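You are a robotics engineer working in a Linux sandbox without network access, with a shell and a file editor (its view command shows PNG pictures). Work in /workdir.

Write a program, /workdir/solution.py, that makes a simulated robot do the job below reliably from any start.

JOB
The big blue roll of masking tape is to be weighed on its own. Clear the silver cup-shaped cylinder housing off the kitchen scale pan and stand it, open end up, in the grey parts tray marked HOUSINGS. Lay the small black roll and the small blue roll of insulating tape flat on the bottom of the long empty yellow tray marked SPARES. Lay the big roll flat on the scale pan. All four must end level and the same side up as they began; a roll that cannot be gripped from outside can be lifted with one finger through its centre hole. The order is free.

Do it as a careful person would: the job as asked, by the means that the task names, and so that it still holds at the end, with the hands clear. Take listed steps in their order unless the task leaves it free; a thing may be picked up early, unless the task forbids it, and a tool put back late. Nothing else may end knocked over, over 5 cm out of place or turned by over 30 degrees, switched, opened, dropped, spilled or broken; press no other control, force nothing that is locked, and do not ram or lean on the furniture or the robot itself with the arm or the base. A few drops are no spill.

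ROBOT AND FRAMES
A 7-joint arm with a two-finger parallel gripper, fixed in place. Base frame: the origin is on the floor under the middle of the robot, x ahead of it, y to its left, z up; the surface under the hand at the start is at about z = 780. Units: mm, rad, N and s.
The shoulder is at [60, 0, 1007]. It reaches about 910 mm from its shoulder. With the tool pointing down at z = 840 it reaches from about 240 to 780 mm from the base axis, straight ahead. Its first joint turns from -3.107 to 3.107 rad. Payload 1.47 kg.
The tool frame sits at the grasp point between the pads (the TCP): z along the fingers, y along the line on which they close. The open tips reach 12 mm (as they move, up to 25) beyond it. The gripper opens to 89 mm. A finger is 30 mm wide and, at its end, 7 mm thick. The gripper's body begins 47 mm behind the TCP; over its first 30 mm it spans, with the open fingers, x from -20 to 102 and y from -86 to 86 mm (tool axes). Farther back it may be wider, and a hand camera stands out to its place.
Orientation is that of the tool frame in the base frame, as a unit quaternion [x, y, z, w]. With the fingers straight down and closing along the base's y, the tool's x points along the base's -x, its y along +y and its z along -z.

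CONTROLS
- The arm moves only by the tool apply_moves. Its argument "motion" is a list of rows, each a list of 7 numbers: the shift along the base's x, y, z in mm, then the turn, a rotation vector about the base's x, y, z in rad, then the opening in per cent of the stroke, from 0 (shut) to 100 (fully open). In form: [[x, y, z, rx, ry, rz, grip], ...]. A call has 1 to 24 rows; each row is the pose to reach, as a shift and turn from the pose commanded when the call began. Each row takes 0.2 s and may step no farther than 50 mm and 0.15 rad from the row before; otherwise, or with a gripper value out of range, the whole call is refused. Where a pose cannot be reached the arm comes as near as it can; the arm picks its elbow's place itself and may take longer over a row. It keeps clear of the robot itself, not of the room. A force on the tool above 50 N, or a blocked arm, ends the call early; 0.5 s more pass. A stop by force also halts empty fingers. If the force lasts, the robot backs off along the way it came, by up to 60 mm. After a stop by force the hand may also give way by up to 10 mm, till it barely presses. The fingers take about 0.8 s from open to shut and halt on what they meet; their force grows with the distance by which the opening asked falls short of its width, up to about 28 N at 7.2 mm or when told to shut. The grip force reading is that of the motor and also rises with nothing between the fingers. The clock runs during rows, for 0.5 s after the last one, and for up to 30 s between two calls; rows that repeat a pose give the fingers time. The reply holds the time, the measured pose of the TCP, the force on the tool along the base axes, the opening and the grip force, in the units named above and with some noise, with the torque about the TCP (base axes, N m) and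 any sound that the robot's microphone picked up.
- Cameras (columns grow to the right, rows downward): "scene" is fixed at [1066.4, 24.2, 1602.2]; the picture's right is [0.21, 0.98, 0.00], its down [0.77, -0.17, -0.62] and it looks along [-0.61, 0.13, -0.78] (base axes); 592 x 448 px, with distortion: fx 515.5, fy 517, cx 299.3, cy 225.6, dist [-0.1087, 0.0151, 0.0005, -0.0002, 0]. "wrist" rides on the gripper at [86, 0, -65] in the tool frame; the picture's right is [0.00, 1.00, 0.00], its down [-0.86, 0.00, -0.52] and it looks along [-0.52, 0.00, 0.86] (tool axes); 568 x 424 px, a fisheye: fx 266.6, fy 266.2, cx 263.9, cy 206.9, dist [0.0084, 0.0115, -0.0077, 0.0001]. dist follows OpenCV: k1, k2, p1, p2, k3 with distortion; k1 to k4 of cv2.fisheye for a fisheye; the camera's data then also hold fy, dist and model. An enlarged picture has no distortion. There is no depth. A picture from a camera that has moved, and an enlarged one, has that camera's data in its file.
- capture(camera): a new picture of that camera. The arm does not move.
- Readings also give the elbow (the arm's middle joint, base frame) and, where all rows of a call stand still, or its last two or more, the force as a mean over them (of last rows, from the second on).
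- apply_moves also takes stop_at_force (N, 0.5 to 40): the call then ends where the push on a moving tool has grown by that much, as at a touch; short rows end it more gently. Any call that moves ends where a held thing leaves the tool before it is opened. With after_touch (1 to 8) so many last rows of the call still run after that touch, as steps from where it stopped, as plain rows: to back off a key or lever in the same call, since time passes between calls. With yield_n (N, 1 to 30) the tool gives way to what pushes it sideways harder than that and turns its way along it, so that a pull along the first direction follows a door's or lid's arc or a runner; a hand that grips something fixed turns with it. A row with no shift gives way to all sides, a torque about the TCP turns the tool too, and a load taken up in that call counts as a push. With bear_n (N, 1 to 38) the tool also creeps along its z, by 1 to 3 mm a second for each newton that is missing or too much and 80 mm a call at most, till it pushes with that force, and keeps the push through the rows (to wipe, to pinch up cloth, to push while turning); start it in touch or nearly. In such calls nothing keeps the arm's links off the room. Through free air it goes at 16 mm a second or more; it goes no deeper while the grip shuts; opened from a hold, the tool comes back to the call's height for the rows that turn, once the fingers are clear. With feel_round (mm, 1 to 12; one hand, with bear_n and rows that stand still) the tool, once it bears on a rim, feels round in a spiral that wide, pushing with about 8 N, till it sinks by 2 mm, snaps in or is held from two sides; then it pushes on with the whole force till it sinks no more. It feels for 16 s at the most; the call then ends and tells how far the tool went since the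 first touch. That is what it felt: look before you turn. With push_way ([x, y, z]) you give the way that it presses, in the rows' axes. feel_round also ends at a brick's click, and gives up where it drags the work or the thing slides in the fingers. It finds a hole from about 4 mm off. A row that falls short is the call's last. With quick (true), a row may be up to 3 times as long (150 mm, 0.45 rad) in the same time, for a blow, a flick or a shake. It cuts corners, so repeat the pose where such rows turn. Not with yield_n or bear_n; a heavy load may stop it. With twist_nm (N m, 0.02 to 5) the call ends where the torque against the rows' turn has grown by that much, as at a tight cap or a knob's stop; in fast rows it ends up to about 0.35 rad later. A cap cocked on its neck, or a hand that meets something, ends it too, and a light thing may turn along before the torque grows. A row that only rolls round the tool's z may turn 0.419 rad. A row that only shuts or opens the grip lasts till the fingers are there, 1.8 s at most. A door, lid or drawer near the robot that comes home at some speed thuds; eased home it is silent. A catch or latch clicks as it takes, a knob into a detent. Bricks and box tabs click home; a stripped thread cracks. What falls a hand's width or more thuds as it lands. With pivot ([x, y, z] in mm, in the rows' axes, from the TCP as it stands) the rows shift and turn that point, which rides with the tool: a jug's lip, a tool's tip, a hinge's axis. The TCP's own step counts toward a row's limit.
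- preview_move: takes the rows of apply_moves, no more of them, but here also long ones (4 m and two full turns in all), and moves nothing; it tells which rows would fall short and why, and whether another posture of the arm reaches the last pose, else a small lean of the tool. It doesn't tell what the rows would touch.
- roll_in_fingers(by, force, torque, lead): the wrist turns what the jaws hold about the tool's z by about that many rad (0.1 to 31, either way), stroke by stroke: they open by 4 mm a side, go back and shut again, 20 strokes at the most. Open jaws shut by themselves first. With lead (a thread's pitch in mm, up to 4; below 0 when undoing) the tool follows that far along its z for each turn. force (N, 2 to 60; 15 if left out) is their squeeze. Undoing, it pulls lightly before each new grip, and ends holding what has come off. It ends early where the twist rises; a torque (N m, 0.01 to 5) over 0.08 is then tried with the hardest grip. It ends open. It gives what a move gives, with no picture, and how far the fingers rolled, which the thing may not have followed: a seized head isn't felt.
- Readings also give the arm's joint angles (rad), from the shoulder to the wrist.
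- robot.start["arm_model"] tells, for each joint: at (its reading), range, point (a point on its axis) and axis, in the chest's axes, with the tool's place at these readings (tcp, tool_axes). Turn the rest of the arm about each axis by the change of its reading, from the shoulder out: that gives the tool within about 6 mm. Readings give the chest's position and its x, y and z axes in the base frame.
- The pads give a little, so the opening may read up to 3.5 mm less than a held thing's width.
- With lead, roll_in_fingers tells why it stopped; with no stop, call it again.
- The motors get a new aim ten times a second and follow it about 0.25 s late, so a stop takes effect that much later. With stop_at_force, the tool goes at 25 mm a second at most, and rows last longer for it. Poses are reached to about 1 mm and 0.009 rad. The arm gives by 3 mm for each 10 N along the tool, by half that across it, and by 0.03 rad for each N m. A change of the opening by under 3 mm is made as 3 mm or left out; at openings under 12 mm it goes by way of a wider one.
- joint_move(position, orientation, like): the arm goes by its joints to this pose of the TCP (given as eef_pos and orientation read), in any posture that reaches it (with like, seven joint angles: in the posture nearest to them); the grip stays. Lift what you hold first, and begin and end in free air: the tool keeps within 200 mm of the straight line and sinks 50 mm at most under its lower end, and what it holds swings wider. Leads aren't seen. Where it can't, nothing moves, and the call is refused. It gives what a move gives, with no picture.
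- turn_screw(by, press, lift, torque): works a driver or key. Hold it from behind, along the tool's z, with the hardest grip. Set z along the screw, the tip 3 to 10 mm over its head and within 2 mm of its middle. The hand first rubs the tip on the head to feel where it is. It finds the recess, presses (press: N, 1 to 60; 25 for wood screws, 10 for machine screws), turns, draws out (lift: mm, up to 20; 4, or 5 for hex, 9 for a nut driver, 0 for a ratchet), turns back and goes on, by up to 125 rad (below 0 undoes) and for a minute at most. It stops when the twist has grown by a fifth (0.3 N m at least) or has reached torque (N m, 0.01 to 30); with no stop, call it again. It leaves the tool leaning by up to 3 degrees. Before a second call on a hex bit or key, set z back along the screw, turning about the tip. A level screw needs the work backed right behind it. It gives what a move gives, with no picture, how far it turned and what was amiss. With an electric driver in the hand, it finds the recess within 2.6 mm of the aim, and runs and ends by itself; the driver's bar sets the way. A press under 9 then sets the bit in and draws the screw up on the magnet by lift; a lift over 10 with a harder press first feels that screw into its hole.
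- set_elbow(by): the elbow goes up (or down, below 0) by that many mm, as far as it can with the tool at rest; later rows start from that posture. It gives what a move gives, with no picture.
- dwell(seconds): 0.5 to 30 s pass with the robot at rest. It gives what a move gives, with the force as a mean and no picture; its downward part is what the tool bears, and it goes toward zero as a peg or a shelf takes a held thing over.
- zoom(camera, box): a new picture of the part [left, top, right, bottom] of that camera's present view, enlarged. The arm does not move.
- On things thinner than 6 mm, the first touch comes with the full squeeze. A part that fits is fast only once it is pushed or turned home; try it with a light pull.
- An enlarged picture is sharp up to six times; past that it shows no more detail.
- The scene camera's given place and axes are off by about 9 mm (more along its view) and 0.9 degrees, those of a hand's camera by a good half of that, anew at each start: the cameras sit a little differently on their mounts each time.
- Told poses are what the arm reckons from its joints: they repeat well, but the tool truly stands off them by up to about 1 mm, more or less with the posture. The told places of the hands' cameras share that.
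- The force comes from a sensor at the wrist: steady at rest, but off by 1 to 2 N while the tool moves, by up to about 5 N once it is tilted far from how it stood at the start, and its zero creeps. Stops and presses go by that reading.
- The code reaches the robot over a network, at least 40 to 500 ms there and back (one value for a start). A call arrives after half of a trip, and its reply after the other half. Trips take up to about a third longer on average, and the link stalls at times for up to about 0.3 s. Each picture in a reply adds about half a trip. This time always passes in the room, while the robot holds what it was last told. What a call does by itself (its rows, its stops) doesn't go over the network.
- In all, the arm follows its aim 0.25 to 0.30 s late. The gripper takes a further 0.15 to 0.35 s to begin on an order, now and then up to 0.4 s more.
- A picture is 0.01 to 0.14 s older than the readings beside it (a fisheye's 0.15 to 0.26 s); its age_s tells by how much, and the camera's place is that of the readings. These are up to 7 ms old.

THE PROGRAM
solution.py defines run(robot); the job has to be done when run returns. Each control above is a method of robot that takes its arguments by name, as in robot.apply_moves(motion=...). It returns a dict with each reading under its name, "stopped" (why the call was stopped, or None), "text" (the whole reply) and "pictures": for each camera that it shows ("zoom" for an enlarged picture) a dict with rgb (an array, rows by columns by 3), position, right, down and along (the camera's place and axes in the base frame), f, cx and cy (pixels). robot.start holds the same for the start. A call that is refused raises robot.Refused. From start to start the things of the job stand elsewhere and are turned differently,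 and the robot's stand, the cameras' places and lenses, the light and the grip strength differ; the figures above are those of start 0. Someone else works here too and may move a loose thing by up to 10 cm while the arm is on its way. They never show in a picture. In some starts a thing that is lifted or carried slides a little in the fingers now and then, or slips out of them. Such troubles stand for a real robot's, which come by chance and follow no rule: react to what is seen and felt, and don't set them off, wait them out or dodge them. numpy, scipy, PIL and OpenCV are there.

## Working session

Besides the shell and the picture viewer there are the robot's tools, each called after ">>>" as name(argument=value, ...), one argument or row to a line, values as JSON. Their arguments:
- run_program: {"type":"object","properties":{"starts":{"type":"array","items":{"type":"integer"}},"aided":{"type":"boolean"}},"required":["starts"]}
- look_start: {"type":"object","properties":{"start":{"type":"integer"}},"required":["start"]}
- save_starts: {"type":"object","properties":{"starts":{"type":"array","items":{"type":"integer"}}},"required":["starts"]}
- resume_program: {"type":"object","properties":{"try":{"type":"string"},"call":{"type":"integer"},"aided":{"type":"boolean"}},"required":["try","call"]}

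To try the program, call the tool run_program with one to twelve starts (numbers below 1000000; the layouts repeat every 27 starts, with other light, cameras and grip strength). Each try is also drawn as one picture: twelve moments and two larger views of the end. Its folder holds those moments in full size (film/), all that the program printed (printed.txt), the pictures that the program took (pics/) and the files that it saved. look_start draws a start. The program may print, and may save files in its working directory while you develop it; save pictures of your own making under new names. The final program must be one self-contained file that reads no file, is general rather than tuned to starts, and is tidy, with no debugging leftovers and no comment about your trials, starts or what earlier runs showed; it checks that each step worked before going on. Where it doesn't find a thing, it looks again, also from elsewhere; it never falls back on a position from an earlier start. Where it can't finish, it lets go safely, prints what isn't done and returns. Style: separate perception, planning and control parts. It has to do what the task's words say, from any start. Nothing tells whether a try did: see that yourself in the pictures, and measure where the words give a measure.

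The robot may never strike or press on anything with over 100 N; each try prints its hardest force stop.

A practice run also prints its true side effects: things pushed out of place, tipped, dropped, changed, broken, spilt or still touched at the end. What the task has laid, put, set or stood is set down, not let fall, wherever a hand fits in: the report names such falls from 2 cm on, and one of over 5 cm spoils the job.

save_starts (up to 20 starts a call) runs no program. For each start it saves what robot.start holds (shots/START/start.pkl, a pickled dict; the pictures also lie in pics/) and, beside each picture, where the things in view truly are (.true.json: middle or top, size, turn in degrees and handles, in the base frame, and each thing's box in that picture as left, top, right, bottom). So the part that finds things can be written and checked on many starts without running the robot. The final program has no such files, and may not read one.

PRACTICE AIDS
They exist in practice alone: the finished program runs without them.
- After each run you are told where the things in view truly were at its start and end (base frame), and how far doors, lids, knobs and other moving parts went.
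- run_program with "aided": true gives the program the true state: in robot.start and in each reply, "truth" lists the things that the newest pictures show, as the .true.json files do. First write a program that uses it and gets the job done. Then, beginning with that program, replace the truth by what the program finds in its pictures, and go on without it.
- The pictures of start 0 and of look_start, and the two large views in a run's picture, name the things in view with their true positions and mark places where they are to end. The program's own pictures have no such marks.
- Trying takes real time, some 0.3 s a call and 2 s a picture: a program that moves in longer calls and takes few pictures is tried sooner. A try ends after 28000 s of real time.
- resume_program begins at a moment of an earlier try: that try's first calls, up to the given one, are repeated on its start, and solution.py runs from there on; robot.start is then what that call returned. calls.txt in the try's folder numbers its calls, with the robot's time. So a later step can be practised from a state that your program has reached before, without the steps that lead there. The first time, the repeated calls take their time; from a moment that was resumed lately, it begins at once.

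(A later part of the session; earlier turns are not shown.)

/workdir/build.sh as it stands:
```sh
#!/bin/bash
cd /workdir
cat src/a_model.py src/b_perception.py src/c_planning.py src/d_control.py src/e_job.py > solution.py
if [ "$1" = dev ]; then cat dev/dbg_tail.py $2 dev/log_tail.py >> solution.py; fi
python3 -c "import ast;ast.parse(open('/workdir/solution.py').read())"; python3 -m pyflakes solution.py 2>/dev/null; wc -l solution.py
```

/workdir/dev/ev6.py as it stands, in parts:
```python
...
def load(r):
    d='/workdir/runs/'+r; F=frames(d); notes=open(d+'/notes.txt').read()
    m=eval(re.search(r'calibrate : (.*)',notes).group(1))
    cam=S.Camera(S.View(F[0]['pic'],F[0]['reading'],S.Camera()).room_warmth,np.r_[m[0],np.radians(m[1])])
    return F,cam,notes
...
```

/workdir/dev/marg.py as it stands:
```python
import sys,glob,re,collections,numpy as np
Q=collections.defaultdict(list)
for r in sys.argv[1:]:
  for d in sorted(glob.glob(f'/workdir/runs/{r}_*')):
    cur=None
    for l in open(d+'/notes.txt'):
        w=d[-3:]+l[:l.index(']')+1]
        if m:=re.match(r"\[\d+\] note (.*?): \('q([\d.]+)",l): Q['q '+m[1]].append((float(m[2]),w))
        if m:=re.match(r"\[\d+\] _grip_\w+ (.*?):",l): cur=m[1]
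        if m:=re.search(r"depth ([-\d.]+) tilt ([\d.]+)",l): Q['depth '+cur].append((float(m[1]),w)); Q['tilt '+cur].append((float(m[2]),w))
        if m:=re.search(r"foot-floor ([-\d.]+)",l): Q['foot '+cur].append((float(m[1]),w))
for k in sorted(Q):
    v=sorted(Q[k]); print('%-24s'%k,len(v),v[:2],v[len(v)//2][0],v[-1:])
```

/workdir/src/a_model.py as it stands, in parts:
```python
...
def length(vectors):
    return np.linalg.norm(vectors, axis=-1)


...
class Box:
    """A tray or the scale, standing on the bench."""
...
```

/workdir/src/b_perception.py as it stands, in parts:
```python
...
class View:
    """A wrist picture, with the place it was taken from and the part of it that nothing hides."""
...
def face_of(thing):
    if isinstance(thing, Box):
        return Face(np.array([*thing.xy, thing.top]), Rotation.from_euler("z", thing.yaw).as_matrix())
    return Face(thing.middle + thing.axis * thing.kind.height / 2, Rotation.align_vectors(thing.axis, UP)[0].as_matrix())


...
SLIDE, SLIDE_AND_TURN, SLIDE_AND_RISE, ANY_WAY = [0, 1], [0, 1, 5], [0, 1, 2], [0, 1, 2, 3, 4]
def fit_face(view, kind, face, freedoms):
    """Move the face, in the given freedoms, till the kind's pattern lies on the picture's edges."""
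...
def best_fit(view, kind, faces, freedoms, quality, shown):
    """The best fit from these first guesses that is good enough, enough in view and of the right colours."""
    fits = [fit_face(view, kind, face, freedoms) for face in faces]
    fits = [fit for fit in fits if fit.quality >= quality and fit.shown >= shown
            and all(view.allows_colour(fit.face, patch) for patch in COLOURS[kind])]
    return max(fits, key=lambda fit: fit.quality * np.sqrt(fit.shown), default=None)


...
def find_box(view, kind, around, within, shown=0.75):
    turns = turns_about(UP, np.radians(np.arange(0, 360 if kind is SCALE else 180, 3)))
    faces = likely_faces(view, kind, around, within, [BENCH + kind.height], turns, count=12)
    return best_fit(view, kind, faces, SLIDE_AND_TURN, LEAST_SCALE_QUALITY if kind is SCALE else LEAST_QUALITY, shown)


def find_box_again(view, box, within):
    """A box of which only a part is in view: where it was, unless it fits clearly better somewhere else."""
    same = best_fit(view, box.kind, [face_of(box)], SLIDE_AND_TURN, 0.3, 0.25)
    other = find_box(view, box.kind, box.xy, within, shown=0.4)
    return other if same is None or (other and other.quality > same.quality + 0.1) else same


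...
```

```bash
cd /workdir && grep -n "note scale" runs/014_start112/notes.txt | tail -8; python3 - <<'E'
from dev.ed import sub
sub('src/b_perception.py','''    same = best_fit(view, box.kind, [face_of(box)], SLIDE_AND_TURN, 0.3, 0.25)
    other = find_box(view, box.kind, box.xy, within, shown=0.4)
    return other if same is None or (other and other.quality > same.quality + 0.1) else same
''','''    same = fit_face(view, box.kind, face_of(box), SLIDE_AND_TURN)
    other = find_box(view, box.kind, box.xy, within, shown=0.4)
    return same if same.shown >= 0.25 and same.quality >= max(0.3, other.quality - 0.1 if other else 0.0) else other
''')
E
bash build.sh; cd dev; cat > t5.py <<'E'
from ev6 import *
import os
def one(r):
    F,cam,notes=load(r); W=eval(re.search(r'survey : (.*)',notes).group(1)); out=[]
    ns={int(n) for n in re.findall(r"\[(\d+)\] note scale",notes)}; box=S.Box(S.SCALE,np.array(W['scale']),0.)
    for f in F:
        if f['n'] in ns:
            v=S.View(f['pic'],f['reading'],cam); p=np.array(f['reading']['eef_pos'])
            around=p[:2]+S.Rotation.from_quat(f['reading']['orientation']).apply([45,0,0])[:2]
            if 'hold' in f['tag']: continue
            fit=S.find_box(v,S.SCALE,around,210 if p[2]>1000 else 150); how='find'
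            if fit is None and 'survey' not in f['tag']: fit=S.find_box_again(v,box,150); how='again'
            out.append('%d:%s'%(f['n'],'-' if fit is None else '%s%.2f/%.1f'%(how[0],fit.quality,S.length(fit.face.origin[:2]-box.xy))))
    return r+' '+' '.join(out)
import multiprocessing as mp
print(*mp.Pool(2).map(one,[os.path.basename(d) for d in sorted(glob.glob('/workdir/runs/01[04]_*'))]),sep='\n')
E
OMP_NUM_THREADS=1 python3 t5.py
```

```text
24:[43] note scale: None
25:[46] note scale: ('q0.46 sh0.76', [519.6, 179.9, 798.0], -0.1)
54:[95] note scale: ('q0.47 sh0.93', [519.0, 179.8, 798.0], 0.0)
62:[113] note scale: ('q0.41 sh0.50', [518.8, 179.3, 798.0], 0.4)
90:[155] note scale: ('q0.36 sh0.94', [518.7, 179.9, 798.0], -0.0)
94:[158] note scale: ('q0.52 sh0.57', [518.7, 179.9, 798.0], -0.0)
102:[171] note scale: ('q0.51 sh0.82', [519.6, 180.2, 798.0], 0.1)
115:[186] note scale: ('q0.48 sh0.93', [519.3, 179.9, 798.0], -0.0)
1425 solution.py
010_start1 16:- 19:f0.57/0.2 75:f0.58/0.3 135:f0.58/0.2
010_start12 16:- 19:f0.57/0.2 76:f0.60/0.2 136:f0.59/0.4
010_start14 18:f0.64/0.3 78:f0.53/3.1 138:f0.60/1.8
010_start19 18:- 21:f0.62/0.3 76:f0.59/0.3 136:f0.58/0.5
010_start23 18:f0.54/2.6 73:f0.54/1.5 164:f0.55/1.5
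010_start3 16:- 19:f0.62/0.1 71:f0.61/0.2 131:f0.61/0.1
010_start4 16:- 19:f0.49/1.0 328:f0.54/1.1 388:f0.56/0.9
010_start5 18:- 21:f0.62/0.0 76:f0.61/0.6 136:f0.59/0.6
010_start6 16:- 19:f0.60/0.3 71:f0.59/0.3 131:f0.61/0.6
010_start67 16:- 19:f0.57/0.2 75:f0.58/0.2 135:f0.56/0.5
010_start7 18:- 21:f0.64/0.4 78:f0.62/0.5 138:f0.63/0.7
010_start8 18:- 21:f0.64/0.2 78:f0.63/0.5 138:f0.64/0.6
014_start108 18:f0.67/0.3 76:f0.69/0.4 136:f0.64/0.4
014_start109 18:- 21:f0.58/0.1 97:f0.60/1.1 157:f0.59/1.0
014_start110 16:- 19:f0.60/0.3 74:f0.54/0.3 134:f0.56/0.4
014_start111 16:- 19:f0.55/0.2 80:f0.48/0.0 140:f0.51/0.1
014_start112 16:- 19:f0.41/1.6 22:- 25:- 28:- 31:- 34:- 37:f0.42/2.7 40:- 43:- 46:f0.47/0.3 95:f0.48/0.6 155:a0.36/0.9 158:a0.36/0.9 186:f0.48/0.3
014_start113 18:- 21:f0.55/0.2 85:f0.56/0.5 145:f0.56/0.6
014_start114 16:- 19:f0.58/0.2 71:f0.54/0.2 131:f0.56/0.4
014_start115 16:- 19:f0.66/0.3 78:f0.67/0.4 138:f0.68/0.3
014_start116 16:- 19:f0.58/0.1 76:f0.59/0.2 136:f0.59/0.5
014_start117 16:- 19:f0.51/0.5 75:f0.56/1.2 156:f0.55/0.8
014_start118 16:- 19:f0.57/0.1 77:f0.59/1.1 137:f0.59/1.1
014_start119 18:- 21:f0.60/0.3 79:f0.58/0.8 139:f0.58/0.8
```

```bash
cd /workdir && bash build.sh dev && df -h /workdir | tail -1 && du -sh runs
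```

```text
1481 solution.py
/dev/vda        252G  2.8G   79G   4% /
1.3G	runs
```

>>> run_program(
  starts=[120,121,122,123,124,125,126,127,128,129,130,131],
)

```text
start 120: the program ran to its end; ended at 239 s after 139 calls; force stops 0; side effects: none; picture: runs/017_start120/film.png
truly, at the start (base frame, mm): cylinder housing middle [463.0, 179.0, 810.0], turned 169.0 degrees; housings tray top [507.0, 47.0, 783.0], turned 35.0 degrees; insulating tape middle [518.0, 265.0, 807.0], turned -90.0 degrees; spares tray top [568.0, -191.0, 783.0], turned -87.0 degrees; insulating tape middle [520.0, 450.0, 789.0], turned -90.0 degrees; masking tape middle [520.0, 450.0, 792.0], turned -90.0 degrees; kitchen scale pan top [538.0, 230.0, 798.0], turned -90.0 degrees; kitchen scale tare button middle [434.0, 175.0, 799.0], slid to -0.0 (shut 0.0, open 2.0); kitchen scale middle [520.0, 230.0, 789.0], turned -90.0 degrees; parts tray middle [507.0, 47.0, 791.0], turned 35.0 degrees; cylinder housing middle [559.0, 55.0, 796.0], turned 109.0 degrees; capacitor middle [692.0, 402.0, 796.0], turned -87.0 degrees; relay middle [692.0, 477.0, 791.0], turned -87.0 degrees
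truly, at the end (base frame, mm): cylinder housing middle [492.0, 39.0, 796.0], turned -163.0 degrees; housings tray top [507.0, 47.0, 783.0], turned 35.0 degrees; insulating tape middle [567.0, -147.0, 793.0], turned -111.0 degrees; spares tray top [568.0, -191.0, 783.0], turned -87.0 degrees; insulating tape middle [570.0, -235.0, 793.0], turned -111.0 degrees; masking tape middle [538.0, 230.0, 810.0], turned -175.0 degrees; kitchen scale pan top [538.0, 230.0, 798.0], turned -90.0 degrees; kitchen scale middle [520.0, 230.0, 789.0], turned -90.0 degrees; kitchen scale tare button middle [434.0, 175.0, 799.0], slid to -0.0 (shut 0.0, open 2.0); cylinder housing middle [559.0, 55.0, 796.0], turned 109.0 degrees; parts tray middle [507.0, 47.0, 791.0], turned 35.0 degrees; plug-in relay middle [752.0, 244.0, 789.0], turned -70.0 degrees; plug-in relay middle [771.0, 206.0, 789.0], turned -105.0 degrees; piston middle [692.0, 1.0, 794.0], turned -90.0 degrees; test ram middle [855.0, 115.0, 933.0], slid to 0.0 (shut 0.0, open 98.0); two-pole terminal block middle [730.0, 347.0, 787.0], turned -65.0 degrees
truly, parts that move: kitchen scale tare button slides from 0 (shut) to 2 (open) mm: -0 at the start, -0 to -0 on the way, -0 at the end; test ram slides from 0 (shut) to 98 (open) mm: 0 at the start, 0 to 0 on the way, 0 at the end; cap feed button slides from 0 (shut) to 4 (open) mm: -0 at the start, -0 to -0 on the way, -0 at the end; relay test button slides from 0 (shut) to 4 (open) mm: -0 at the start, -0 to -0 on the way, -0 at the end
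Done: all four things lie level in their places.

start 121: the program ran to its end; ended at 278 s after 179 calls; force stops 0; side effects: none; picture: runs/017_start121/film.png
truly, at the start (base frame, mm): cylinder housing middle [593.0, 155.0, 810.0], turned -116.0 degrees; housings tray top [715.0, 65.0, 783.0], turned -90.0 degrees; insulating tape middle [518.0, 215.0, 807.0], turned -90.0 degrees; spares tray top [502.0, -259.0, 783.0], turned 52.0 degrees; insulating tape middle [520.0, 400.0, 789.0], turned -90.0 degrees; masking tape middle [520.0, 400.0, 792.0], turned -90.0 degrees; kitchen scale pan top [538.0, 180.0, 798.0], turned -90.0 degrees; parts tray middle [502.0, -259.0, 792.0], turned 52.0 degrees; coil spring middle [694.0, -230.0, 792.0], turned -70.0 degrees; coil spring middle [694.0, -181.0, 792.0], turned -90.0 degrees; piston middle [692.0, -121.0, 794.0], turned -90.0 degrees; hose offcut middle [696.0, -312.0, 787.0], turned -80.0 degrees; parts tray middle [714.0, -215.0, 788.0], turned -90.0 degrees; piston middle [692.0, -85.0, 794.0], turned -90.0 degrees; piston middle [692.0, -49.0, 794.0], turned -90.0 degrees; parts tray middle [712.0, -85.0, 788.0], turned -90.0 degrees
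truly, at the end (base frame, mm): cylinder housing middle [716.0, 88.0, 796.0], turned -71.0 degrees; housings tray top [715.0, 65.0, 783.0], turned -90.0 degrees; insulating tape middle [475.0, -293.0, 793.0], turned -105.0 degrees; spares tray top [502.0, -259.0, 783.0], turned 52.0 degrees; insulating tape middle [529.0, -223.0, 793.0], turned -30.0 degrees; masking tape middle [538.0, 180.0, 810.0], turned -179.0 degrees; kitchen scale pan top [538.0, 180.0, 798.0], turned -90.0 degrees; kitchen scale middle [520.0, 180.0, 789.0], turned -90.0 degrees; kitchen scale tare button middle [434.0, 125.0, 799.0], slid to -0.0 (shut 0.0, open 2.0); cylinder housing middle [692.0, 18.0, 796.0], turned -16.0 degrees; parts tray middle [715.0, 65.0, 791.0], turned -90.0 degrees; plug-in relay middle [752.0, 194.0, 789.0], turned -70.0 degrees; plug-in relay middle [771.0, 156.0, 789.0], turned -105.0 degrees; piston middle [692.0, -49.0, 794.0], turned -90.0 degrees; test ram middle [855.0, 65.0, 933.0], slid to 0.0 (shut 0.0, open 98.0); two-pole terminal block middle [730.0, 297.0, 787.0], turned -65.0 degrees
truly, parts that move: kitchen scale tare button slides from 0 (shut) to 2 (open) mm: -0 at the start, -0 to -0 on the way, -0 at the end; test ram slides from 0 (shut) to 98 (open) mm: 0 at the start, 0 to 0 on the way, 0 at the end; cap feed button slides from 0 (shut) to 4 (open) mm: -0 at the start, -0 to -0 on the way, -0 at the end; relay test button slides from 0 (shut) to 4 (open) mm: -0 at the start, -0 to -0 on the way, -0 at the end
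  [65] STOP stopped in row 19: the held thing left the tool; the commanded pose is now the measured one
The small black roll: it slipped out of the fingers.
  [139] STOP stopped in row 5: the held thing left the tool; the commanded pose is now the measured one
The small blue roll: it slipped out of the fingers.
Done: all four things lie level in their places.

start 122: the program ran to its end; ended at 244 s after 163 calls; force stops 0; side effects: none; picture: runs/017_start122/film.png
truly, at the start (base frame, mm): cylinder housing middle [589.0, 312.0, 810.0], turned 99.0 degrees; housings tray top [556.0, 119.0, 783.0], turned 1.0 degrees; insulating tape middle [518.0, 315.0, 807.0], turned -90.0 degrees; spares tray top [495.0, -138.0, 783.0], turned 165.0 degrees; insulating tape middle [520.0, 500.0, 789.0], turned -90.0 degrees; masking tape middle [520.0, 500.0, 792.0], turned -90.0 degrees; kitchen scale pan top [538.0, 280.0, 798.0], turned -90.0 degrees; kitchen scale tare button middle [434.0, 225.0, 799.0], slid to -0.0 (shut 0.0, open 2.0); parts tray middle [556.0, 119.0, 791.0], turned 1.0 degrees; cylinder housing middle [603.0, 97.0, 796.0], turned 75.0 degrees; parts tray middle [495.0, -138.0, 792.0], turned 165.0 degrees; kitchen scale middle [520.0, 280.0, 789.0], turned -90.0 degrees; piston middle [692.0, 51.0, 794.0], turned -90.0 degrees; piston middle [692.0, 15.0, 794.0], turned -90.0 degrees; piston middle [692.0, -21.0, 794.0], turned -90.0 degrees; coil spring middle [694.0, -81.0, 792.0], turned -90.0 degrees
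truly, at the end (base frame, mm): cylinder housing middle [560.0, 124.0, 796.0], turned 100.0 degrees; housings tray top [556.0, 119.0, 783.0], turned 1.0 degrees; insulating tape middle [452.0, -126.0, 793.0], turned -117.0 degrees; spares tray top [495.0, -138.0, 783.0], turned 165.0 degrees; insulating tape middle [538.0, -148.0, 793.0], turned -48.0 degrees; masking tape middle [538.0, 279.0, 810.0], turned -171.0 degrees; kitchen scale pan top [538.0, 280.0, 798.0], turned -90.0 degrees; kitchen scale middle [520.0, 280.0, 789.0], turned -90.0 degrees; kitchen scale tare button middle [434.0, 225.0, 799.0], slid to -0.0 (shut 0.0, open 2.0); parts tray middle [556.0, 119.0, 791.0], turned 1.0 degrees; cylinder housing middle [604.0, 97.0, 796.0], turned 75.0 degrees; plug-in relay middle [752.0, 294.0, 789.0], turned -70.0 degrees; plug-in relay middle [771.0, 256.0, 789.0], turned -105.0 degrees; test ram middle [855.0, 165.0, 933.0], slid to 0.0 (shut 0.0, open 98.0); piston middle [692.0, 51.0, 794.0], turned -90.0 degrees; two-pole terminal block middle [730.0, 397.0, 787.0], turned -65.0 degrees
truly, parts that move: kitchen scale tare button slides from 0 (shut) to 2 (open) mm: -0 at the start, -0 to -0 on the way, -0 at the end; test ram slides from 0 (shut) to 98 (open) mm: 0 at the start, 0 to 0 on the way, 0 at the end; cap feed button slides from 0 (shut) to 4 (open) mm: -0 at the start, -0 to -0 on the way, -0 at the end; relay test button slides from 0 (shut) to 4 (open) mm: -0 at the start, -0 to -0 on the way, -0 at the end
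  [42] STOP stopped in row 8: the held thing left the tool; the commanded pose is now the measured one
The silver housing: it slipped out of the fingers.
Done: all four things lie level in their places.

start 123: the program ran to its end; ended at 278 s after 142 calls; force stops 0; side effects: none; picture: runs/017_start123/film.png
truly, at the start (base frame, mm): cylinder housing middle [606.0, 258.0, 810.0], turned -62.0 degrees; housings tray top [715.0, 115.0, 783.0], turned -90.0 degrees; insulating tape middle [518.0, 265.0, 807.0], turned -90.0 degrees; spares tray top [514.0, -142.0, 783.0], turned 120.0 degrees; insulating tape middle [520.0, 450.0, 789.0], turned -90.0 degrees; masking tape middle [520.0, 450.0, 792.0], turned -90.0 degrees; kitchen scale pan top [538.0, 230.0, 798.0], turned -90.0 degrees; kitchen scale tare button middle [434.0, 175.0, 799.0], slid to -0.0 (shut 0.0, open 2.0); kitchen scale middle [520.0, 230.0, 789.0], turned -90.0 degrees; parts tray middle [514.0, -142.0, 792.0], turned 120.0 degrees; cylinder housing middle [692.0, 68.0, 796.0], turned -16.0 degrees; parts tray middle [715.0, 115.0, 791.0], turned -90.0 degrees; piston middle [692.0, 1.0, 794.0], turned -90.0 degrees; piston middle [692.0, -35.0, 794.0], turned -90.0 degrees
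truly, at the end (base frame, mm): cylinder housing middle [712.0, 134.0, 796.0], turned -88.0 degrees; housings tray top [715.0, 115.0, 783.0], turned -90.0 degrees; insulating tape middle [493.0, -103.0, 793.0], turned -89.0 degrees; spares tray top [514.0, -142.0, 783.0], turned 120.0 degrees; insulating tape middle [537.0, -179.0, 793.0], turned -91.0 degrees; masking tape middle [538.0, 230.0, 810.0], turned -162.0 degrees; kitchen scale pan top [538.0, 230.0, 798.0], turned -90.0 degrees; kitchen scale middle [520.0, 230.0, 789.0], turned -90.0 degrees; kitchen scale tare button middle [434.0, 175.0, 799.0], slid to -0.0 (shut 0.0, open 2.0); cylinder housing middle [692.0, 68.0, 796.0], turned -16.0 degrees; parts tray middle [715.0, 115.0, 791.0], turned -90.0 degrees; plug-in relay middle [752.0, 244.0, 789.0], turned -70.0 degrees; plug-in relay middle [771.0, 206.0, 789.0], turned -105.0 degrees; piston middle [692.0, 1.0, 794.0], turned -90.0 degrees; test ram middle [855.0, 115.0, 933.0], slid to 0.0 (shut 0.0, open 98.0); two-pole terminal block middle [730.0, 347.0, 787.0], turned -65.0 degrees
truly, parts that move: kitchen scale tare button slides from 0 (shut) to 2 (open) mm: -0 at the start, -0 to -0 on the way, -0 at the end; test ram slides from 0 (shut) to 98 (open) mm: 0 at the start, 0 to 0 on the way, 0 at the end; cap feed button slides from 0 (shut) to 4 (open) mm: -0 at the start, -0 to -0 on the way, -0 at the end; relay test button slides from 0 (shut) to 4 (open) mm: -0 at the start, -0 to -0 on the way, -0 at the end
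Done: all four things lie level in their places.

start 124: the program ran to its end; ended at 247 s after 137 calls; force stops 0; side effects: none; picture: runs/017_start124/film.png
truly, at the start (base frame, mm): cylinder housing middle [545.0, 282.0, 810.0], turned 118.0 degrees; housings tray top [665.0, 115.0, 783.0], turned -90.0 degrees; insulating tape middle [468.0, 265.0, 807.0], turned -90.0 degrees; spares tray top [410.0, 0.0, 783.0], turned 120.0 degrees; insulating tape middle [470.0, 450.0, 789.0], turned -90.0 degrees; masking tape middle [470.0, 450.0, 792.0], turned -90.0 degrees; kitchen scale pan top [488.0, 230.0, 798.0], turned -90.0 degrees; parts tray middle [410.0, 0.0, 792.0], turned 120.0 degrees; kitchen scale tare button middle [384.0, 175.0, 799.0], slid to -0.0 (shut 0.0, open 2.0); kitchen scale middle [470.0, 230.0, 789.0], turned -90.0 degrees; piston middle [642.0, -35.0, 794.0], turned -90.0 degrees; piston middle [642.0, 1.0, 794.0], turned -90.0 degrees; piston middle [642.0, -71.0, 794.0], turned -90.0 degrees; cylinder housing middle [642.0, 68.0, 796.0], turned -16.0 degrees; coil spring middle [644.0, -131.0, 792.0], turned -90.0 degrees; parts tray middle [662.0, -35.0, 788.0], turned -90.0 degrees
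truly, at the end (base frame, mm): cylinder housing middle [665.0, 140.0, 796.0], turned -150.0 degrees; housings tray top [665.0, 115.0, 783.0], turned -90.0 degrees; insulating tape middle [388.0, 38.0, 793.0], turned -83.0 degrees; spares tray top [410.0, 0.0, 783.0], turned 120.0 degrees; insulating tape middle [433.0, -37.0, 793.0], turned -104.0 degrees; masking tape middle [486.0, 230.0, 810.0], turned -176.0 degrees; kitchen scale pan top [488.0, 230.0, 798.0], turned -90.0 degrees; kitchen scale middle [470.0, 230.0, 789.0], turned -90.0 degrees; kitchen scale tare button middle [384.0, 175.0, 799.0], slid to -0.0 (shut 0.0, open 2.0); cylinder housing middle [642.0, 68.0, 796.0], turned -16.0 degrees; parts tray middle [665.0, 115.0, 791.0], turned -90.0 degrees; parts tray middle [410.0, 0.0, 792.0], turned 120.0 degrees; plug-in relay middle [702.0, 244.0, 789.0], turned -70.0 degrees; plug-in relay middle [721.0, 206.0, 789.0], turned -105.0 degrees; piston middle [642.0, 1.0, 794.0], turned -90.0 degrees; test ram middle [805.0, 115.0, 933.0], slid to 0.0 (shut 0.0, open 98.0)
truly, parts that move: kitchen scale tare button slides from 0 (shut) to 2 (open) mm: -0 at the start, -0 to -0 on the way, -0 at the end; test ram slides from 0 (shut) to 98 (open) mm: 0 at the start, 0 to 0 on the way, 0 at the end; relay test button slides from 0 (shut) to 4 (open) mm: -0 at the start, -0 to -0 on the way, -0 at the end; cap feed button slides from 0 (shut) to 4 (open) mm: -0 at the start, -0 to -0 on the way, -0 at the end
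Done: all four things lie level in their places.

start 125: the program ran to its end; ended at 201 s after 132 calls; force stops 0; side effects: none; picture: runs/017_start125/film.png
truly, at the start (base frame, mm): cylinder housing middle [600.0, 243.0, 810.0], turned -90.0 degrees; housings tray top [715.0, 165.0, 783.0], turned -90.0 degrees; insulating tape middle [518.0, 315.0, 807.0], turned -90.0 degrees; spares tray top [469.0, 34.0, 783.0], turned 16.0 degrees; insulating tape middle [520.0, 500.0, 789.0], turned -90.0 degrees; masking tape middle [520.0, 500.0, 792.0], turned -90.0 degrees; kitchen scale pan top [538.0, 280.0, 798.0], turned -90.0 degrees; kitchen scale tare button middle [434.0, 225.0, 799.0], slid to -0.0 (shut 0.0, open 2.0); kitchen scale middle [520.0, 280.0, 789.0], turned -90.0 degrees; parts tray middle [469.0, 34.0, 792.0], turned 16.0 degrees; cylinder housing middle [692.0, 118.0, 796.0], turned -16.0 degrees; capacitor middle [692.0, 452.0, 796.0], turned -87.0 degrees; parts tray middle [715.0, 165.0, 791.0], turned -90.0 degrees
truly, at the end (base frame, mm): cylinder housing middle [714.0, 187.0, 796.0], turned -55.0 degrees; housings tray top [715.0, 165.0, 783.0], turned -90.0 degrees; insulating tape middle [426.0, 23.0, 793.0], turned -35.0 degrees; spares tray top [469.0, 34.0, 783.0], turned 16.0 degrees; insulating tape middle [511.0, 46.0, 793.0], turned -112.0 degrees; masking tape middle [538.0, 280.0, 810.0], turned 178.0 degrees; kitchen scale pan top [538.0, 280.0, 798.0], turned -90.0 degrees; kitchen scale middle [520.0, 280.0, 789.0], turned -90.0 degrees; kitchen scale tare button middle [434.0, 225.0, 799.0], slid to -0.0 (shut 0.0, open 2.0); cylinder housing middle [692.0, 118.0, 796.0], turned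 -16.0 degrees; parts tray middle [715.0, 165.0, 791.0], turned -90.0 degrees; plug-in relay middle [752.0, 294.0, 789.0], turned -70.0 degrees; parts tray middle [469.0, 34.0, 792.0], turned 16.0 degrees; plug-in relay middle [771.0, 256.0, 789.0], turned -105.0 degrees; test ram middle [855.0, 165.0, 933.0], slid to 0.0 (shut 0.0, open 98.0); piston middle [692.0, 51.0, 794.0], turned -90.0 degrees
truly, parts that move: kitchen scale tare button slides from 0 (shut) to 2 (open) mm: -0 at the start, -0 to -0 on the way, -0 at the end; test ram slides from 0 (shut) to 98 (open) mm: 0 at the start, 0 to 0 on the way, 0 at the end; relay test button slides from 0 (shut) to 4 (open) mm: -0 at the start, -0 to -0 on the way, -0 at the end
Done: all four things lie level in their places.

start 126: the program ran to its end; ended at 241 s after 138 calls; force stops 0; side effects: none; picture: runs/017_start126/film.png
truly, at the start (base frame, mm): cylinder housing middle [536.0, 191.0, 810.0], turned 99.0 degrees; housings tray top [715.0, 115.0, 783.0], turned -90.0 degrees; insulating tape middle [518.0, 265.0, 807.0], turned -90.0 degrees; spares tray top [441.0, -170.0, 783.0], turned 100.0 degrees; insulating tape middle [520.0, 450.0, 789.0], turned -90.0 degrees; masking tape middle [520.0, 450.0, 792.0], turned -90.0 degrees; kitchen scale pan top [538.0, 230.0, 798.0], turned -90.0 degrees; parts tray middle [441.0, -170.0, 792.0], turned 100.0 degrees; coil spring middle [694.0, -180.0, 792.0], turned -70.0 degrees; coil spring middle [694.0, -131.0, 792.0], turned -90.0 degrees; hose offcut middle [708.0, -308.0, 787.0], turned -30.0 degrees; parts tray middle [714.0, -165.0, 788.0], turned -90.0 degrees; parts tray middle [718.0, -288.0, 794.0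], turned -90.0 degrees; coil spring middle [732.0, -188.0, 792.0], turned -30.0 degrees; piston middle [692.0, -71.0, 794.0], turned -90.0 degrees; coil spring middle [732.0, -139.0, 792.0], turned -50.0 degrees
truly, at the end (base frame, mm): cylinder housing middle [714.0, 140.0, 796.0], turned 138.0 degrees; housings tray top [715.0, 115.0, 783.0], turned -90.0 degrees; insulating tape middle [434.0, -126.0, 793.0], turned -93.0 degrees; spares tray top [441.0, -170.0, 783.0], turned 100.0 degrees; insulating tape middle [450.0, -214.0, 793.0], turned -98.0 degrees; masking tape middle [538.0, 230.0, 810.0], turned -174.0 degrees; kitchen scale pan top [538.0, 230.0, 798.0], turned -90.0 degrees; kitchen scale middle [520.0, 230.0, 789.0], turned -90.0 degrees; kitchen scale tare button middle [434.0, 175.0, 799.0], slid to -0.0 (shut 0.0, open 2.0); cylinder housing middle [692.0, 68.0, 796.0], turned -16.0 degrees; parts tray middle [715.0, 115.0, 791.0], turned -90.0 degrees; plug-in relay middle [752.0, 244.0, 789.0], turned -70.0 degrees; plug-in relay middle [771.0, 206.0, 789.0], turned -105.0 degrees; piston middle [692.0, 1.0, 794.0], turned -90.0 degrees; test ram middle [855.0, 115.0, 933.0], slid to 0.0 (shut 0.0, open 98.0); two-pole terminal block middle [730.0, 347.0, 787.0], turned -65.0 degrees
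truly, parts that move: kitchen scale tare button slides from 0 (shut) to 2 (open) mm: -0 at the start, -0 to -0 on the way, -0 at the end; test ram slides from 0 (shut) to 98 (open) mm: 0 at the start, 0 to 0 on the way, 0 at the end; cap feed button slides from 0 (shut) to 4 (open) mm: -0 at the start, -0 to -0 on the way, -0 at the end; relay test button slides from 0 (shut) to 4 (open) mm: -0 at the start, -0 to -0 on the way, -0 at the end
Done: all four things lie level in their places.

start 127: the program ran to its end; ended at 264 s after 135 calls; force stops 0; side effects: none; picture: runs/017_start127/film.png
truly, at the start (base frame, mm): cylinder housing middle [474.0, 116.0, 810.0], turned -39.0 degrees; housings tray top [715.0, 65.0, 783.0], turned -90.0 degrees; insulating tape middle [518.0, 215.0, 807.0], turned -90.0 degrees; spares tray top [507.0, -182.0, 783.0], turned 45.0 degrees; insulating tape middle [520.0, 400.0, 789.0], turned -90.0 degrees; masking tape middle [520.0, 400.0, 792.0], turned -90.0 degrees; kitchen scale pan top [538.0, 180.0, 798.0], turned -90.0 degrees; kitchen scale middle [520.0, 180.0, 789.0], turned -90.0 degrees; kitchen scale tare button middle [434.0, 125.0, 799.0], slid to -0.0 (shut 0.0, open 2.0); capacitor middle [692.0, 352.0, 796.0], turned -87.0 degrees; relay middle [692.0, 427.0, 791.0], turned -87.0 degrees; circuit board middle [705.0, 390.0, 783.0], turned -87.0 degrees; two-pole terminal block middle [730.0, 297.0, 787.0], turned -65.0 degrees; three-pole terminal block middle [724.0, 388.0, 791.0], turned -87.0 degrees; plug-in relay middle [752.0, 194.0, 789.0], turned -70.0 degrees; plug-in relay middle [771.0, 156.0, 789.0], turned -105.0 degrees
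truly, at the end (base frame, mm): cylinder housing middle [714.0, 87.0, 796.0], turned -39.0 degrees; housings tray top [715.0, 65.0, 783.0], turned -90.0 degrees; insulating tape middle [538.0, -150.0, 793.0], turned -62.0 degrees; spares tray top [507.0, -182.0, 783.0], turned 45.0 degrees; insulating tape middle [476.0, -212.0, 793.0], turned -159.0 degrees; masking tape middle [539.0, 181.0, 810.0], turned 178.0 degrees; kitchen scale pan top [538.0, 180.0, 798.0], turned -90.0 degrees; kitchen scale middle [520.0, 180.0, 789.0], turned -90.0 degrees; kitchen scale tare button middle [434.0, 125.0, 799.0], slid to -0.0 (shut 0.0, open 2.0); cylinder housing middle [692.0, 18.0, 796.0], turned -16.0 degrees; parts tray middle [715.0, 65.0, 791.0], turned -90.0 degrees; plug-in relay middle [752.0, 194.0, 789.0], turned -70.0 degrees; plug-in relay middle [771.0, 156.0, 789.0], turned -105.0 degrees; piston middle [692.0, -49.0, 794.0], turned -90.0 degrees; test ram middle [855.0, 65.0, 933.0], slid to 0.0 (shut 0.0, open 98.0); two-pole terminal block middle [730.0, 297.0, 787.0], turned -65.0 degrees
truly, parts that move: kitchen scale tare button slides from 0 (shut) to 2 (open) mm: -0 at the start, -0 to -0 on the way, -0 at the end; test ram slides from 0 (shut) to 98 (open) mm: 0 at the start, 0 to 0 on the way, 0 at the end; cap feed button slides from 0 (shut) to 4 (open) mm: -0 at the start, -0 to -0 on the way, -0 at the end; relay test button slides from 0 (shut) to 4 (open) mm: -0 at the start, -0 to -0 on the way, -0 at the end
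Done: all four things lie level in their places.

start 128: the program ran to its end; ended at 253 s after 137 calls; force stops 0; side effects: none; picture: runs/017_start128/film.png
truly, at the start (base frame, mm): cylinder housing middle [588.0, 192.0, 810.0], turned -32.0 degrees; housings tray top [765.0, 115.0, 783.0], turned -90.0 degrees; insulating tape middle [568.0, 265.0, 807.0], turned -90.0 degrees; spares tray top [537.0, -19.0, 783.0], turned 19.0 degrees; insulating tape middle [570.0, 450.0, 789.0], turned -90.0 degrees; masking tape middle [570.0, 450.0, 792.0], turned -90.0 degrees; kitchen scale pan top [588.0, 230.0, 798.0], turned -90.0 degrees; kitchen scale tare button middle [484.0, 175.0, 799.0], slid to -0.0 (shut 0.0, open 2.0); kitchen scale middle [570.0, 230.0, 789.0], turned -90.0 degrees; parts tray middle [537.0, -19.0, 792.0], turned 19.0 degrees
truly, at the end (base frame, mm): cylinder housing middle [754.0, 135.0, 796.0], turned -2.0 degrees; housings tray top [765.0, 115.0, 783.0], turned -90.0 degrees; insulating tape middle [578.0, -5.0, 793.0], turned -25.0 degrees; spares tray top [537.0, -19.0, 783.0], turned 19.0 degrees; insulating tape middle [497.0, -34.0, 793.0], turned 156.0 degrees; masking tape middle [587.0, 230.0, 810.0], turned -179.0 degrees; kitchen scale pan top [588.0, 230.0, 798.0], turned -90.0 degrees; kitchen scale middle [570.0, 230.0, 789.0], turned -90.0 degrees; kitchen scale tare button middle [484.0, 175.0, 799.0], slid to -0.0 (shut 0.0, open 2.0); cylinder housing middle [742.0, 68.0, 796.0], turned -16.0 degrees; parts tray middle [765.0, 115.0, 791.0], turned -90.0 degrees; parts tray middle [537.0, -19.0, 792.0], turned 19.0 degrees; plug-in relay middle [802.0, 244.0, 789.0], turned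 -70.0 degrees; plug-in relay middle [821.0, 206.0, 789.0], turned -105.0 degrees; piston middle [742.0, 1.0, 794.0], turned -90.0 degrees; test ram middle [905.0, 115.0, 933.0], slid to 0.0 (shut 0.0, open 98.0)
truly, parts that move: kitchen scale tare button slides from 0 (shut) to 2 (open) mm: -0 at the start, -0 to -0 on the way, -0 at the end; test ram slides from 0 (shut) to 98 (open) mm: 0 at the start, 0 to 0 on the way, 0 at the end; relay test button slides from 0 (shut) to 4 (open) mm: -0 at the start, -0 to -0 on the way, -0 at the end
Done: all four things lie level in their places.

start 129: the program ran to its end; ended at 226 s after 144 calls; force stops 0; side effects: none; picture: runs/017_start129/film.png
truly, at the start (base frame, mm): cylinder housing middle [556.0, 261.0, 810.0], turned 46.0 degrees; housings tray top [665.0, 115.0, 783.0], turned -90.0 degrees; insulating tape middle [468.0, 265.0, 807.0], turned -90.0 degrees; spares tray top [420.0, -53.0, 783.0], turned -52.0 degrees; insulating tape middle [470.0, 450.0, 789.0], turned -90.0 degrees; masking tape middle [470.0, 450.0, 792.0], turned -90.0 degrees; kitchen scale pan top [488.0, 230.0, 798.0], turned -90.0 degrees; kitchen scale tare button middle [384.0, 175.0, 799.0], slid to -0.0 (shut 0.0, open 2.0); kitchen scale middle [470.0, 230.0, 789.0], turned -90.0 degrees; capacitor middle [642.0, 402.0, 796.0], turned -87.0 degrees; relay middle [642.0, 477.0, 791.0], turned -87.0 degrees; circuit board middle [655.0, 440.0, 783.0], turned -87.0 degrees; two-pole terminal block middle [680.0, 347.0, 787.0], turned -65.0 degrees; three-pole terminal block middle [674.0, 438.0, 791.0], turned -87.0 degrees
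truly, at the end (base frame, mm): cylinder housing middle [664.0, 140.0, 796.0], turned 68.0 degrees; housings tray top [665.0, 115.0, 783.0], turned -90.0 degrees; insulating tape middle [393.0, -18.0, 793.0], turned -88.0 degrees; spares tray top [420.0, -53.0, 783.0], turned -52.0 degrees; insulating tape middle [448.0, -87.0, 793.0], turned -88.0 degrees; masking tape middle [488.0, 230.0, 810.0], turned -172.0 degrees; kitchen scale pan top [488.0, 230.0, 798.0], turned -90.0 degrees; kitchen scale middle [470.0, 230.0, 789.0], turned -90.0 degrees; kitchen scale tare button middle [384.0, 175.0, 799.0], slid to -0.0 (shut 0.0, open 2.0); cylinder housing middle [642.0, 68.0, 796.0], turned -16.0 degrees; parts tray middle [665.0, 115.0, 791.0], turned -90.0 degrees; plug-in relay middle [702.0, 244.0, 789.0], turned -70.0 degrees; plug-in relay middle [721.0, 206.0, 789.0], turned -105.0 degrees; test ram middle [805.0, 115.0, 933.0], slid to 0.0 (shut 0.0, open 98.0); piston middle [642.0, 1.0, 794.0], turned -90.0 degrees; two-pole terminal block middle [680.0, 347.0, 787.0], turned -65.0 degrees
truly, parts that move: kitchen scale tare button slides from 0 (shut) to 2 (open) mm: -0 at the start, -0 to -0 on the way, -0 at the end; test ram slides from 0 (shut) to 98 (open) mm: 0 at the start, 0 to 0 on the way, 0 at the end; relay test button slides from 0 (shut) to 4 (open) mm: -0 at the start, -0 to -0 on the way, -0 at the end; cap feed button slides from 0 (shut) to 4 (open) mm: -0 at the start, -0 to -0 on the way, -0 at the end
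Done: all four things lie level in their places.

start 130: the program ran to its end; ended at 226 s after 138 calls; force stops 0; side effects: none; picture: runs/017_start130/film.png
truly, at the start (base frame, mm): cylinder housing middle [637.0, 189.0, 810.0], turned 69.0 degrees; housings tray top [765.0, 115.0, 783.0], turned -90.0 degrees; insulating tape middle [568.0, 265.0, 807.0], turned -90.0 degrees; spares tray top [627.0, -139.0, 783.0], turned 103.0 degrees; insulating tape middle [570.0, 450.0, 789.0], turned -90.0 degrees; masking tape middle [570.0, 450.0, 792.0], turned -90.0 degrees; kitchen scale pan top [588.0, 230.0, 798.0], turned -90.0 degrees; parts tray middle [627.0, -139.0, 792.0], turned 103.0 degrees; kitchen scale tare button middle [484.0, 175.0, 799.0], slid to -0.0 (shut 0.0, open 2.0); piston middle [742.0, -71.0, 794.0], turned -90.0 degrees; piston middle [742.0, -35.0, 794.0], turned -90.0 degrees; coil spring middle [744.0, -131.0, 792.0], turned -90.0 degrees; piston middle [742.0, 1.0, 794.0], turned -90.0 degrees; coil spring middle [744.0, -180.0, 792.0], turned -70.0 degrees; parts tray middle [762.0, -35.0, 788.0], turned -90.0 degrees; cylinder housing middle [742.0, 68.0, 796.0], turned -16.0 degrees
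truly, at the end (base frame, mm): cylinder housing middle [751.0, 135.0, 796.0], turned 140.0 degrees; housings tray top [765.0, 115.0, 783.0], turned -90.0 degrees; insulating tape middle [636.0, -181.0, 793.0], turned -111.0 degrees; spares tray top [627.0, -139.0, 783.0], turned 103.0 degrees; insulating tape middle [618.0, -95.0, 793.0], turned -112.0 degrees; masking tape middle [587.0, 230.0, 810.0], turned -176.0 degrees; kitchen scale pan top [588.0, 230.0, 798.0], turned -90.0 degrees; kitchen scale middle [570.0, 230.0, 789.0], turned -90.0 degrees; kitchen scale tare button middle [484.0, 175.0, 799.0], slid to -0.0 (shut 0.0, open 2.0); cylinder housing middle [742.0, 68.0, 796.0], turned -16.0 degrees; parts tray middle [765.0, 115.0, 791.0], turned -90.0 degrees; plug-in relay middle [802.0, 244.0, 789.0], turned -70.0 degrees; plug-in relay middle [821.0, 206.0, 789.0], turned -105.0 degrees; piston middle [742.0, 1.0, 794.0], turned -90.0 degrees; test ram middle [905.0, 115.0, 933.0], slid to 0.0 (shut 0.0, open 98.0); two-pole terminal block middle [780.0, 347.0, 787.0], turned -65.0 degrees
truly, parts that move: kitchen scale tare button slides from 0 (shut) to 2 (open) mm: -0 at the start, -0 to -0 on the way, -0 at the end; test ram slides from 0 (shut) to 98 (open) mm: 0 at the start, 0 to 0 on the way, 0 at the end; relay test button slides from 0 (shut) to 4 (open) mm: -0 at the start, -0 to -0 on the way, -0 at the end
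Done: all four things lie level in their places.

start 131: the program ran to its end; ended at 215 s after 132 calls; force stops 0; side effects: none; picture: runs/017_start131/film.png
truly, at the start (base frame, mm): cylinder housing middle [643.0, 229.0, 810.0], turned -172.0 degrees; housings tray top [765.0, 165.0, 783.0], turned -90.0 degrees; insulating tape middle [568.0, 315.0, 807.0], turned -90.0 degrees; spares tray top [532.0, 15.0, 783.0], turned 109.0 degrees; insulating tape middle [570.0, 500.0, 789.0], turned -90.0 degrees; masking tape middle [570.0, 500.0, 792.0], turned -90.0 degrees; kitchen scale pan top [588.0, 280.0, 798.0], turned -90.0 degrees; kitchen scale tare button middle [484.0, 225.0, 799.0], slid to -0.0 (shut 0.0, open 2.0); kitchen scale middle [570.0, 280.0, 789.0], turned -90.0 degrees
truly, at the end (base frame, mm): cylinder housing middle [766.0, 184.0, 796.0], turned -175.0 degrees; housings tray top [765.0, 165.0, 783.0], turned -90.0 degrees; insulating tape middle [517.0, 57.0, 793.0], turned -115.0 degrees; spares tray top [532.0, 15.0, 783.0], turned 109.0 degrees; insulating tape middle [548.0, -26.0, 793.0], turned 104.0 degrees; masking tape middle [588.0, 280.0, 810.0], turned -166.0 degrees; kitchen scale pan top [588.0, 280.0, 798.0], turned -90.0 degrees; kitchen scale middle [570.0, 280.0, 789.0], turned -90.0 degrees; kitchen scale tare button middle [484.0, 225.0, 799.0], slid to -0.0 (shut 0.0, open 2.0); cylinder housing middle [742.0, 118.0, 796.0], turned -16.0 degrees; parts tray middle [765.0, 165.0, 791.0], turned -90.0 degrees; plug-in relay middle [802.0, 294.0, 789.0], turned -70.0 degrees; plug-in relay middle [821.0, 256.0, 789.0], turned -105.0 degrees; parts tray middle [532.0, 15.0, 792.0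], turned 109.0 degrees; test ram middle [905.0, 165.0, 933.0], slid to 0.0 (shut 0.0, open 98.0); piston middle [742.0, 51.0, 794.0], turned -90.0 degrees
truly, parts that move: kitchen scale tare button slides from 0 (shut) to 2 (open) mm: -0 at the start, -0 to -0 on the way, -0 at the end; test ram slides from 0 (shut) to 98 (open) mm: 0 at the start, 0 to 0 on the way, 0 at the end; relay test button slides from 0 (shut) to 4 (open) mm: -0 at the start, -0 to -0 on the way, -0 at the end; cap feed button slides from 0 (shut) to 4 (open) mm: -0 at the start, -0 to -0 on the way, -0 at the end
Done: all four things lie level in their places.
```

```bash
cd /workdir && python3 dev/marg.py 017; grep -v "None" runs/017_start122/notes.txt | sed -n 12,50p | cut -c1-150
```

```text
depth big blue roll      36 [(8.6, '123[98]'), (11.7, '120[90]')] 12.9 [(14.6, '124[91]')]
depth silver housing     38 [(20.4, '131[33]'), (20.5, '122[65]')] 23.0 [(25.4, '129[48]')]
depth small black roll   38 [(11.0, '121[88]'), (11.5, '129[74]')] 16.5 [(17.5, '124[61]')]
depth small blue roll    38 [(13.7, '129[128]'), (15.8, '126[118]')] 16.5 [(17.4, '123[122]')]
foot big blue roll       12 [(-10.8, '123[100]'), (-0.4, '131[91]')] 0.1 [(0.6, '126[97]')]
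foot silver housing      12 [(-0.5, '126[46]'), (0.7, '130[46]')] 2.4 [(4.4, '129[53]')]
foot small black roll    12 [(0.6, '122[95]'), (0.6, '123[73]')] 1.0 [(1.8, '124[69]')]
foot small blue roll     12 [(0.6, '130[124]'), (0.7, '122[149]')] 1.0 [(1.4, '125[118]')]
q HOUSINGS tray          49 [(0.5, '123[19]'), (0.54, '125[19]')] 0.67 [(0.76, '129[140]')]
q SPARES tray            74 [(0.41, '124[121]'), (0.51, '131[19]')] 0.74 [(0.84, '122[27]')]
q big blue roll          60 [(0.64, '125[95]'), (0.68, '121[121]')] 0.8 [(0.86, '122[15]')]
q black housing          35 [(0.45, '123[45]'), (0.46, '127[42]')] 0.55 [(0.64, '130[134]')]
q scale                  48 [(0.41, '124[94]'), (0.45, '121[115]')] 0.56 [(0.64, '122[162]')]
q silver housing         83 [(0.56, '123[16]'), (0.56, '125[32]')] 0.77 [(0.86, '131[25]')]
q small black roll       114 [(0.59, '121[18]'), (0.64, '127[16]')] 0.85 [(0.95, '128[31]')]
q small blue roll        99 [(0.61, '121[155]'), (0.62, '121[134]')] 0.81 [(0.88, '128[130]')]
tilt big blue roll       36 [(0.0, '120[90]'), (0.0, '121[109]')] 0.2 [(8.4, '123[98]')]
tilt silver housing      38 [(0.2, '123[42]'), (0.2, '128[36]')] 1.1 [(3.9, '120[39]')]
tilt small black roll    38 [(0.0, '130[68]'), (0.1, '120[69]')] 0.3 [(1.2, '129[74]')]
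tilt small blue roll     38 [(0.1, '120[116]'), (0.1, '121[159]')] 0.3 [(0.5, '121[135]')]
[33] note silver housing: ('q0.75 sh1.00', [589.6, 312.3, 823.0], 0.0)
[33] note small black roll: ('q0.92 sh1.00', [518.8, 315.5, 817.0], 0.0)
[34] _hover silver housing: ([589.6, 312.3, 824.3], 'twist -1.92 lean 0.00 op 60')
[37] note silver housing: ('q0.66 sh1.00', [589.2, 312.1, 822.9], 0.7)
[38] _grip_outside silver housing: ([0.2, 0.0, 14.6], 'depth 21.7 tilt 0.8 op 39.9')
[41] _see_hold : ([0.9, 0.0, 13.8], 'depth 22.4 tilt 0.4 op 39.9')
[45] back_off : 
[48] note silver housing: ('q0.78 sh1.00', [576.6, 223.1, 823.0], 0.0)
[48] note black housing: ('q0.56 sh1.00', [603.6, 96.1, 808.0], 0.0)
[51] note HOUSINGS tray: ('q0.62 sh1.00', [557.4, 119.1, 802.0], 0.7)
[51] note black housing: ('q0.60 sh1.00', [604.7, 96.3, 808.0], 0.0)
[54] note silver housing: ('q0.71 sh1.00', [571.2, 277.9, 823.0], 0.0)
[54] note small black roll: ('q0.93 sh0.94', [519.4, 315.3, 817.0], 0.0)
[54] note black housing: ('q0.53 sh1.00', [603.7, 95.3, 808.0], 0.0)
[57] note silver housing: ('q0.68 sh1.00', [570.9, 278.0, 823.0], 0.0)
[57] note small black roll: ('q0.91 sh1.00', [519.2, 315.4, 817.0], 0.0)
[58] _hover silver housing: ([570.9, 278.0, 824.3], 'twist -1.57 lean 0.00 op 60')
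[61] note silver housing: ('q0.60 sh1.00', [570.8, 277.8, 822.9], 1.1)
[62] _grip_outside silver housing: ([-0.2, 0.0, 14.3], 'depth 21.9 tilt 1.1 op 39.9')
[65] _see_hold : ([-2.0, -0.0, 15.7], 'depth 20.5 tilt 2.1 op 39.9')
[66] _carry_over HOUSINGS tray: ([560.7, 124.4, 811.3], 'twist -1.82 lean -0.04')
[68] _see_hold : ([-1.2, 0.5, 15.0], 'depth 21.2 tilt 0.8 op 39.9')
[68] note HOUSINGS tray: ('q0.63 sh0.68', [556.9, 119.4, 802.0], 0.6)
[69] _carry_over HOUSINGS tray: ([560.0, 123.9, 810.5], 'twist -1.83 lean -0.03')
[71] _lower : foot-floor 2.7 force [0.0, -0.1, 0.6]
[75] note silver housing: ('q0.75 sh1.00', [561.1, 123.5, 808.0], 0.0)
[78] note SPARES tray: ('q0.76 sh1.00', [496.3, -138.2, 804.0], 165.1)
[81] note small black roll: ('q0.92 sh1.00', [518.6, 315.2, 817.0], 0.0)
[82] _hover small black roll: ([518.6, 315.2, 820.8], 'twist -0.52 lean 0.00 op 82')
[85] note small black roll: ('q0.88 sh1.00', [518.6, 314.8, 817.1], 0.1)
[86] _grip_outside small black roll: ([-0.5, 0.0, 13.2], 'depth 16.6 tilt 0.1 op 61.6')
[89] _see_hold : ([-0.1, 0.0, 13.3], 'depth 16.5 tilt 0.1 op 61.6')
[91] _carry_over SPARES tray: ([453.8, -126.8, 805.8], 'twist -0.96 lean -0.00')
[93] _see_hold : ([-0.3, -0.2, 14.7], 'depth 15.1 tilt 0.9 op 61.9')
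[93] note SPARES tray: ('q0.60 sh0.72', [495.6, -138.1, 804.0], 165.0)
[94] _carry_over SPARES tray: ([453.5, -126.7, 807.2], 'twist -0.96 lean -0.00')
[95] _lower : foot-floor 0.6 force [0.1, 0.1, 1.1]
[99] note small black roll: ('q0.85 sh1.00', [452.2, -126.8, 802.0], 0.0)
[102] note scale: ('q0.64 sh0.95', [520.9, 280.7, 798.0], -0.3)
```

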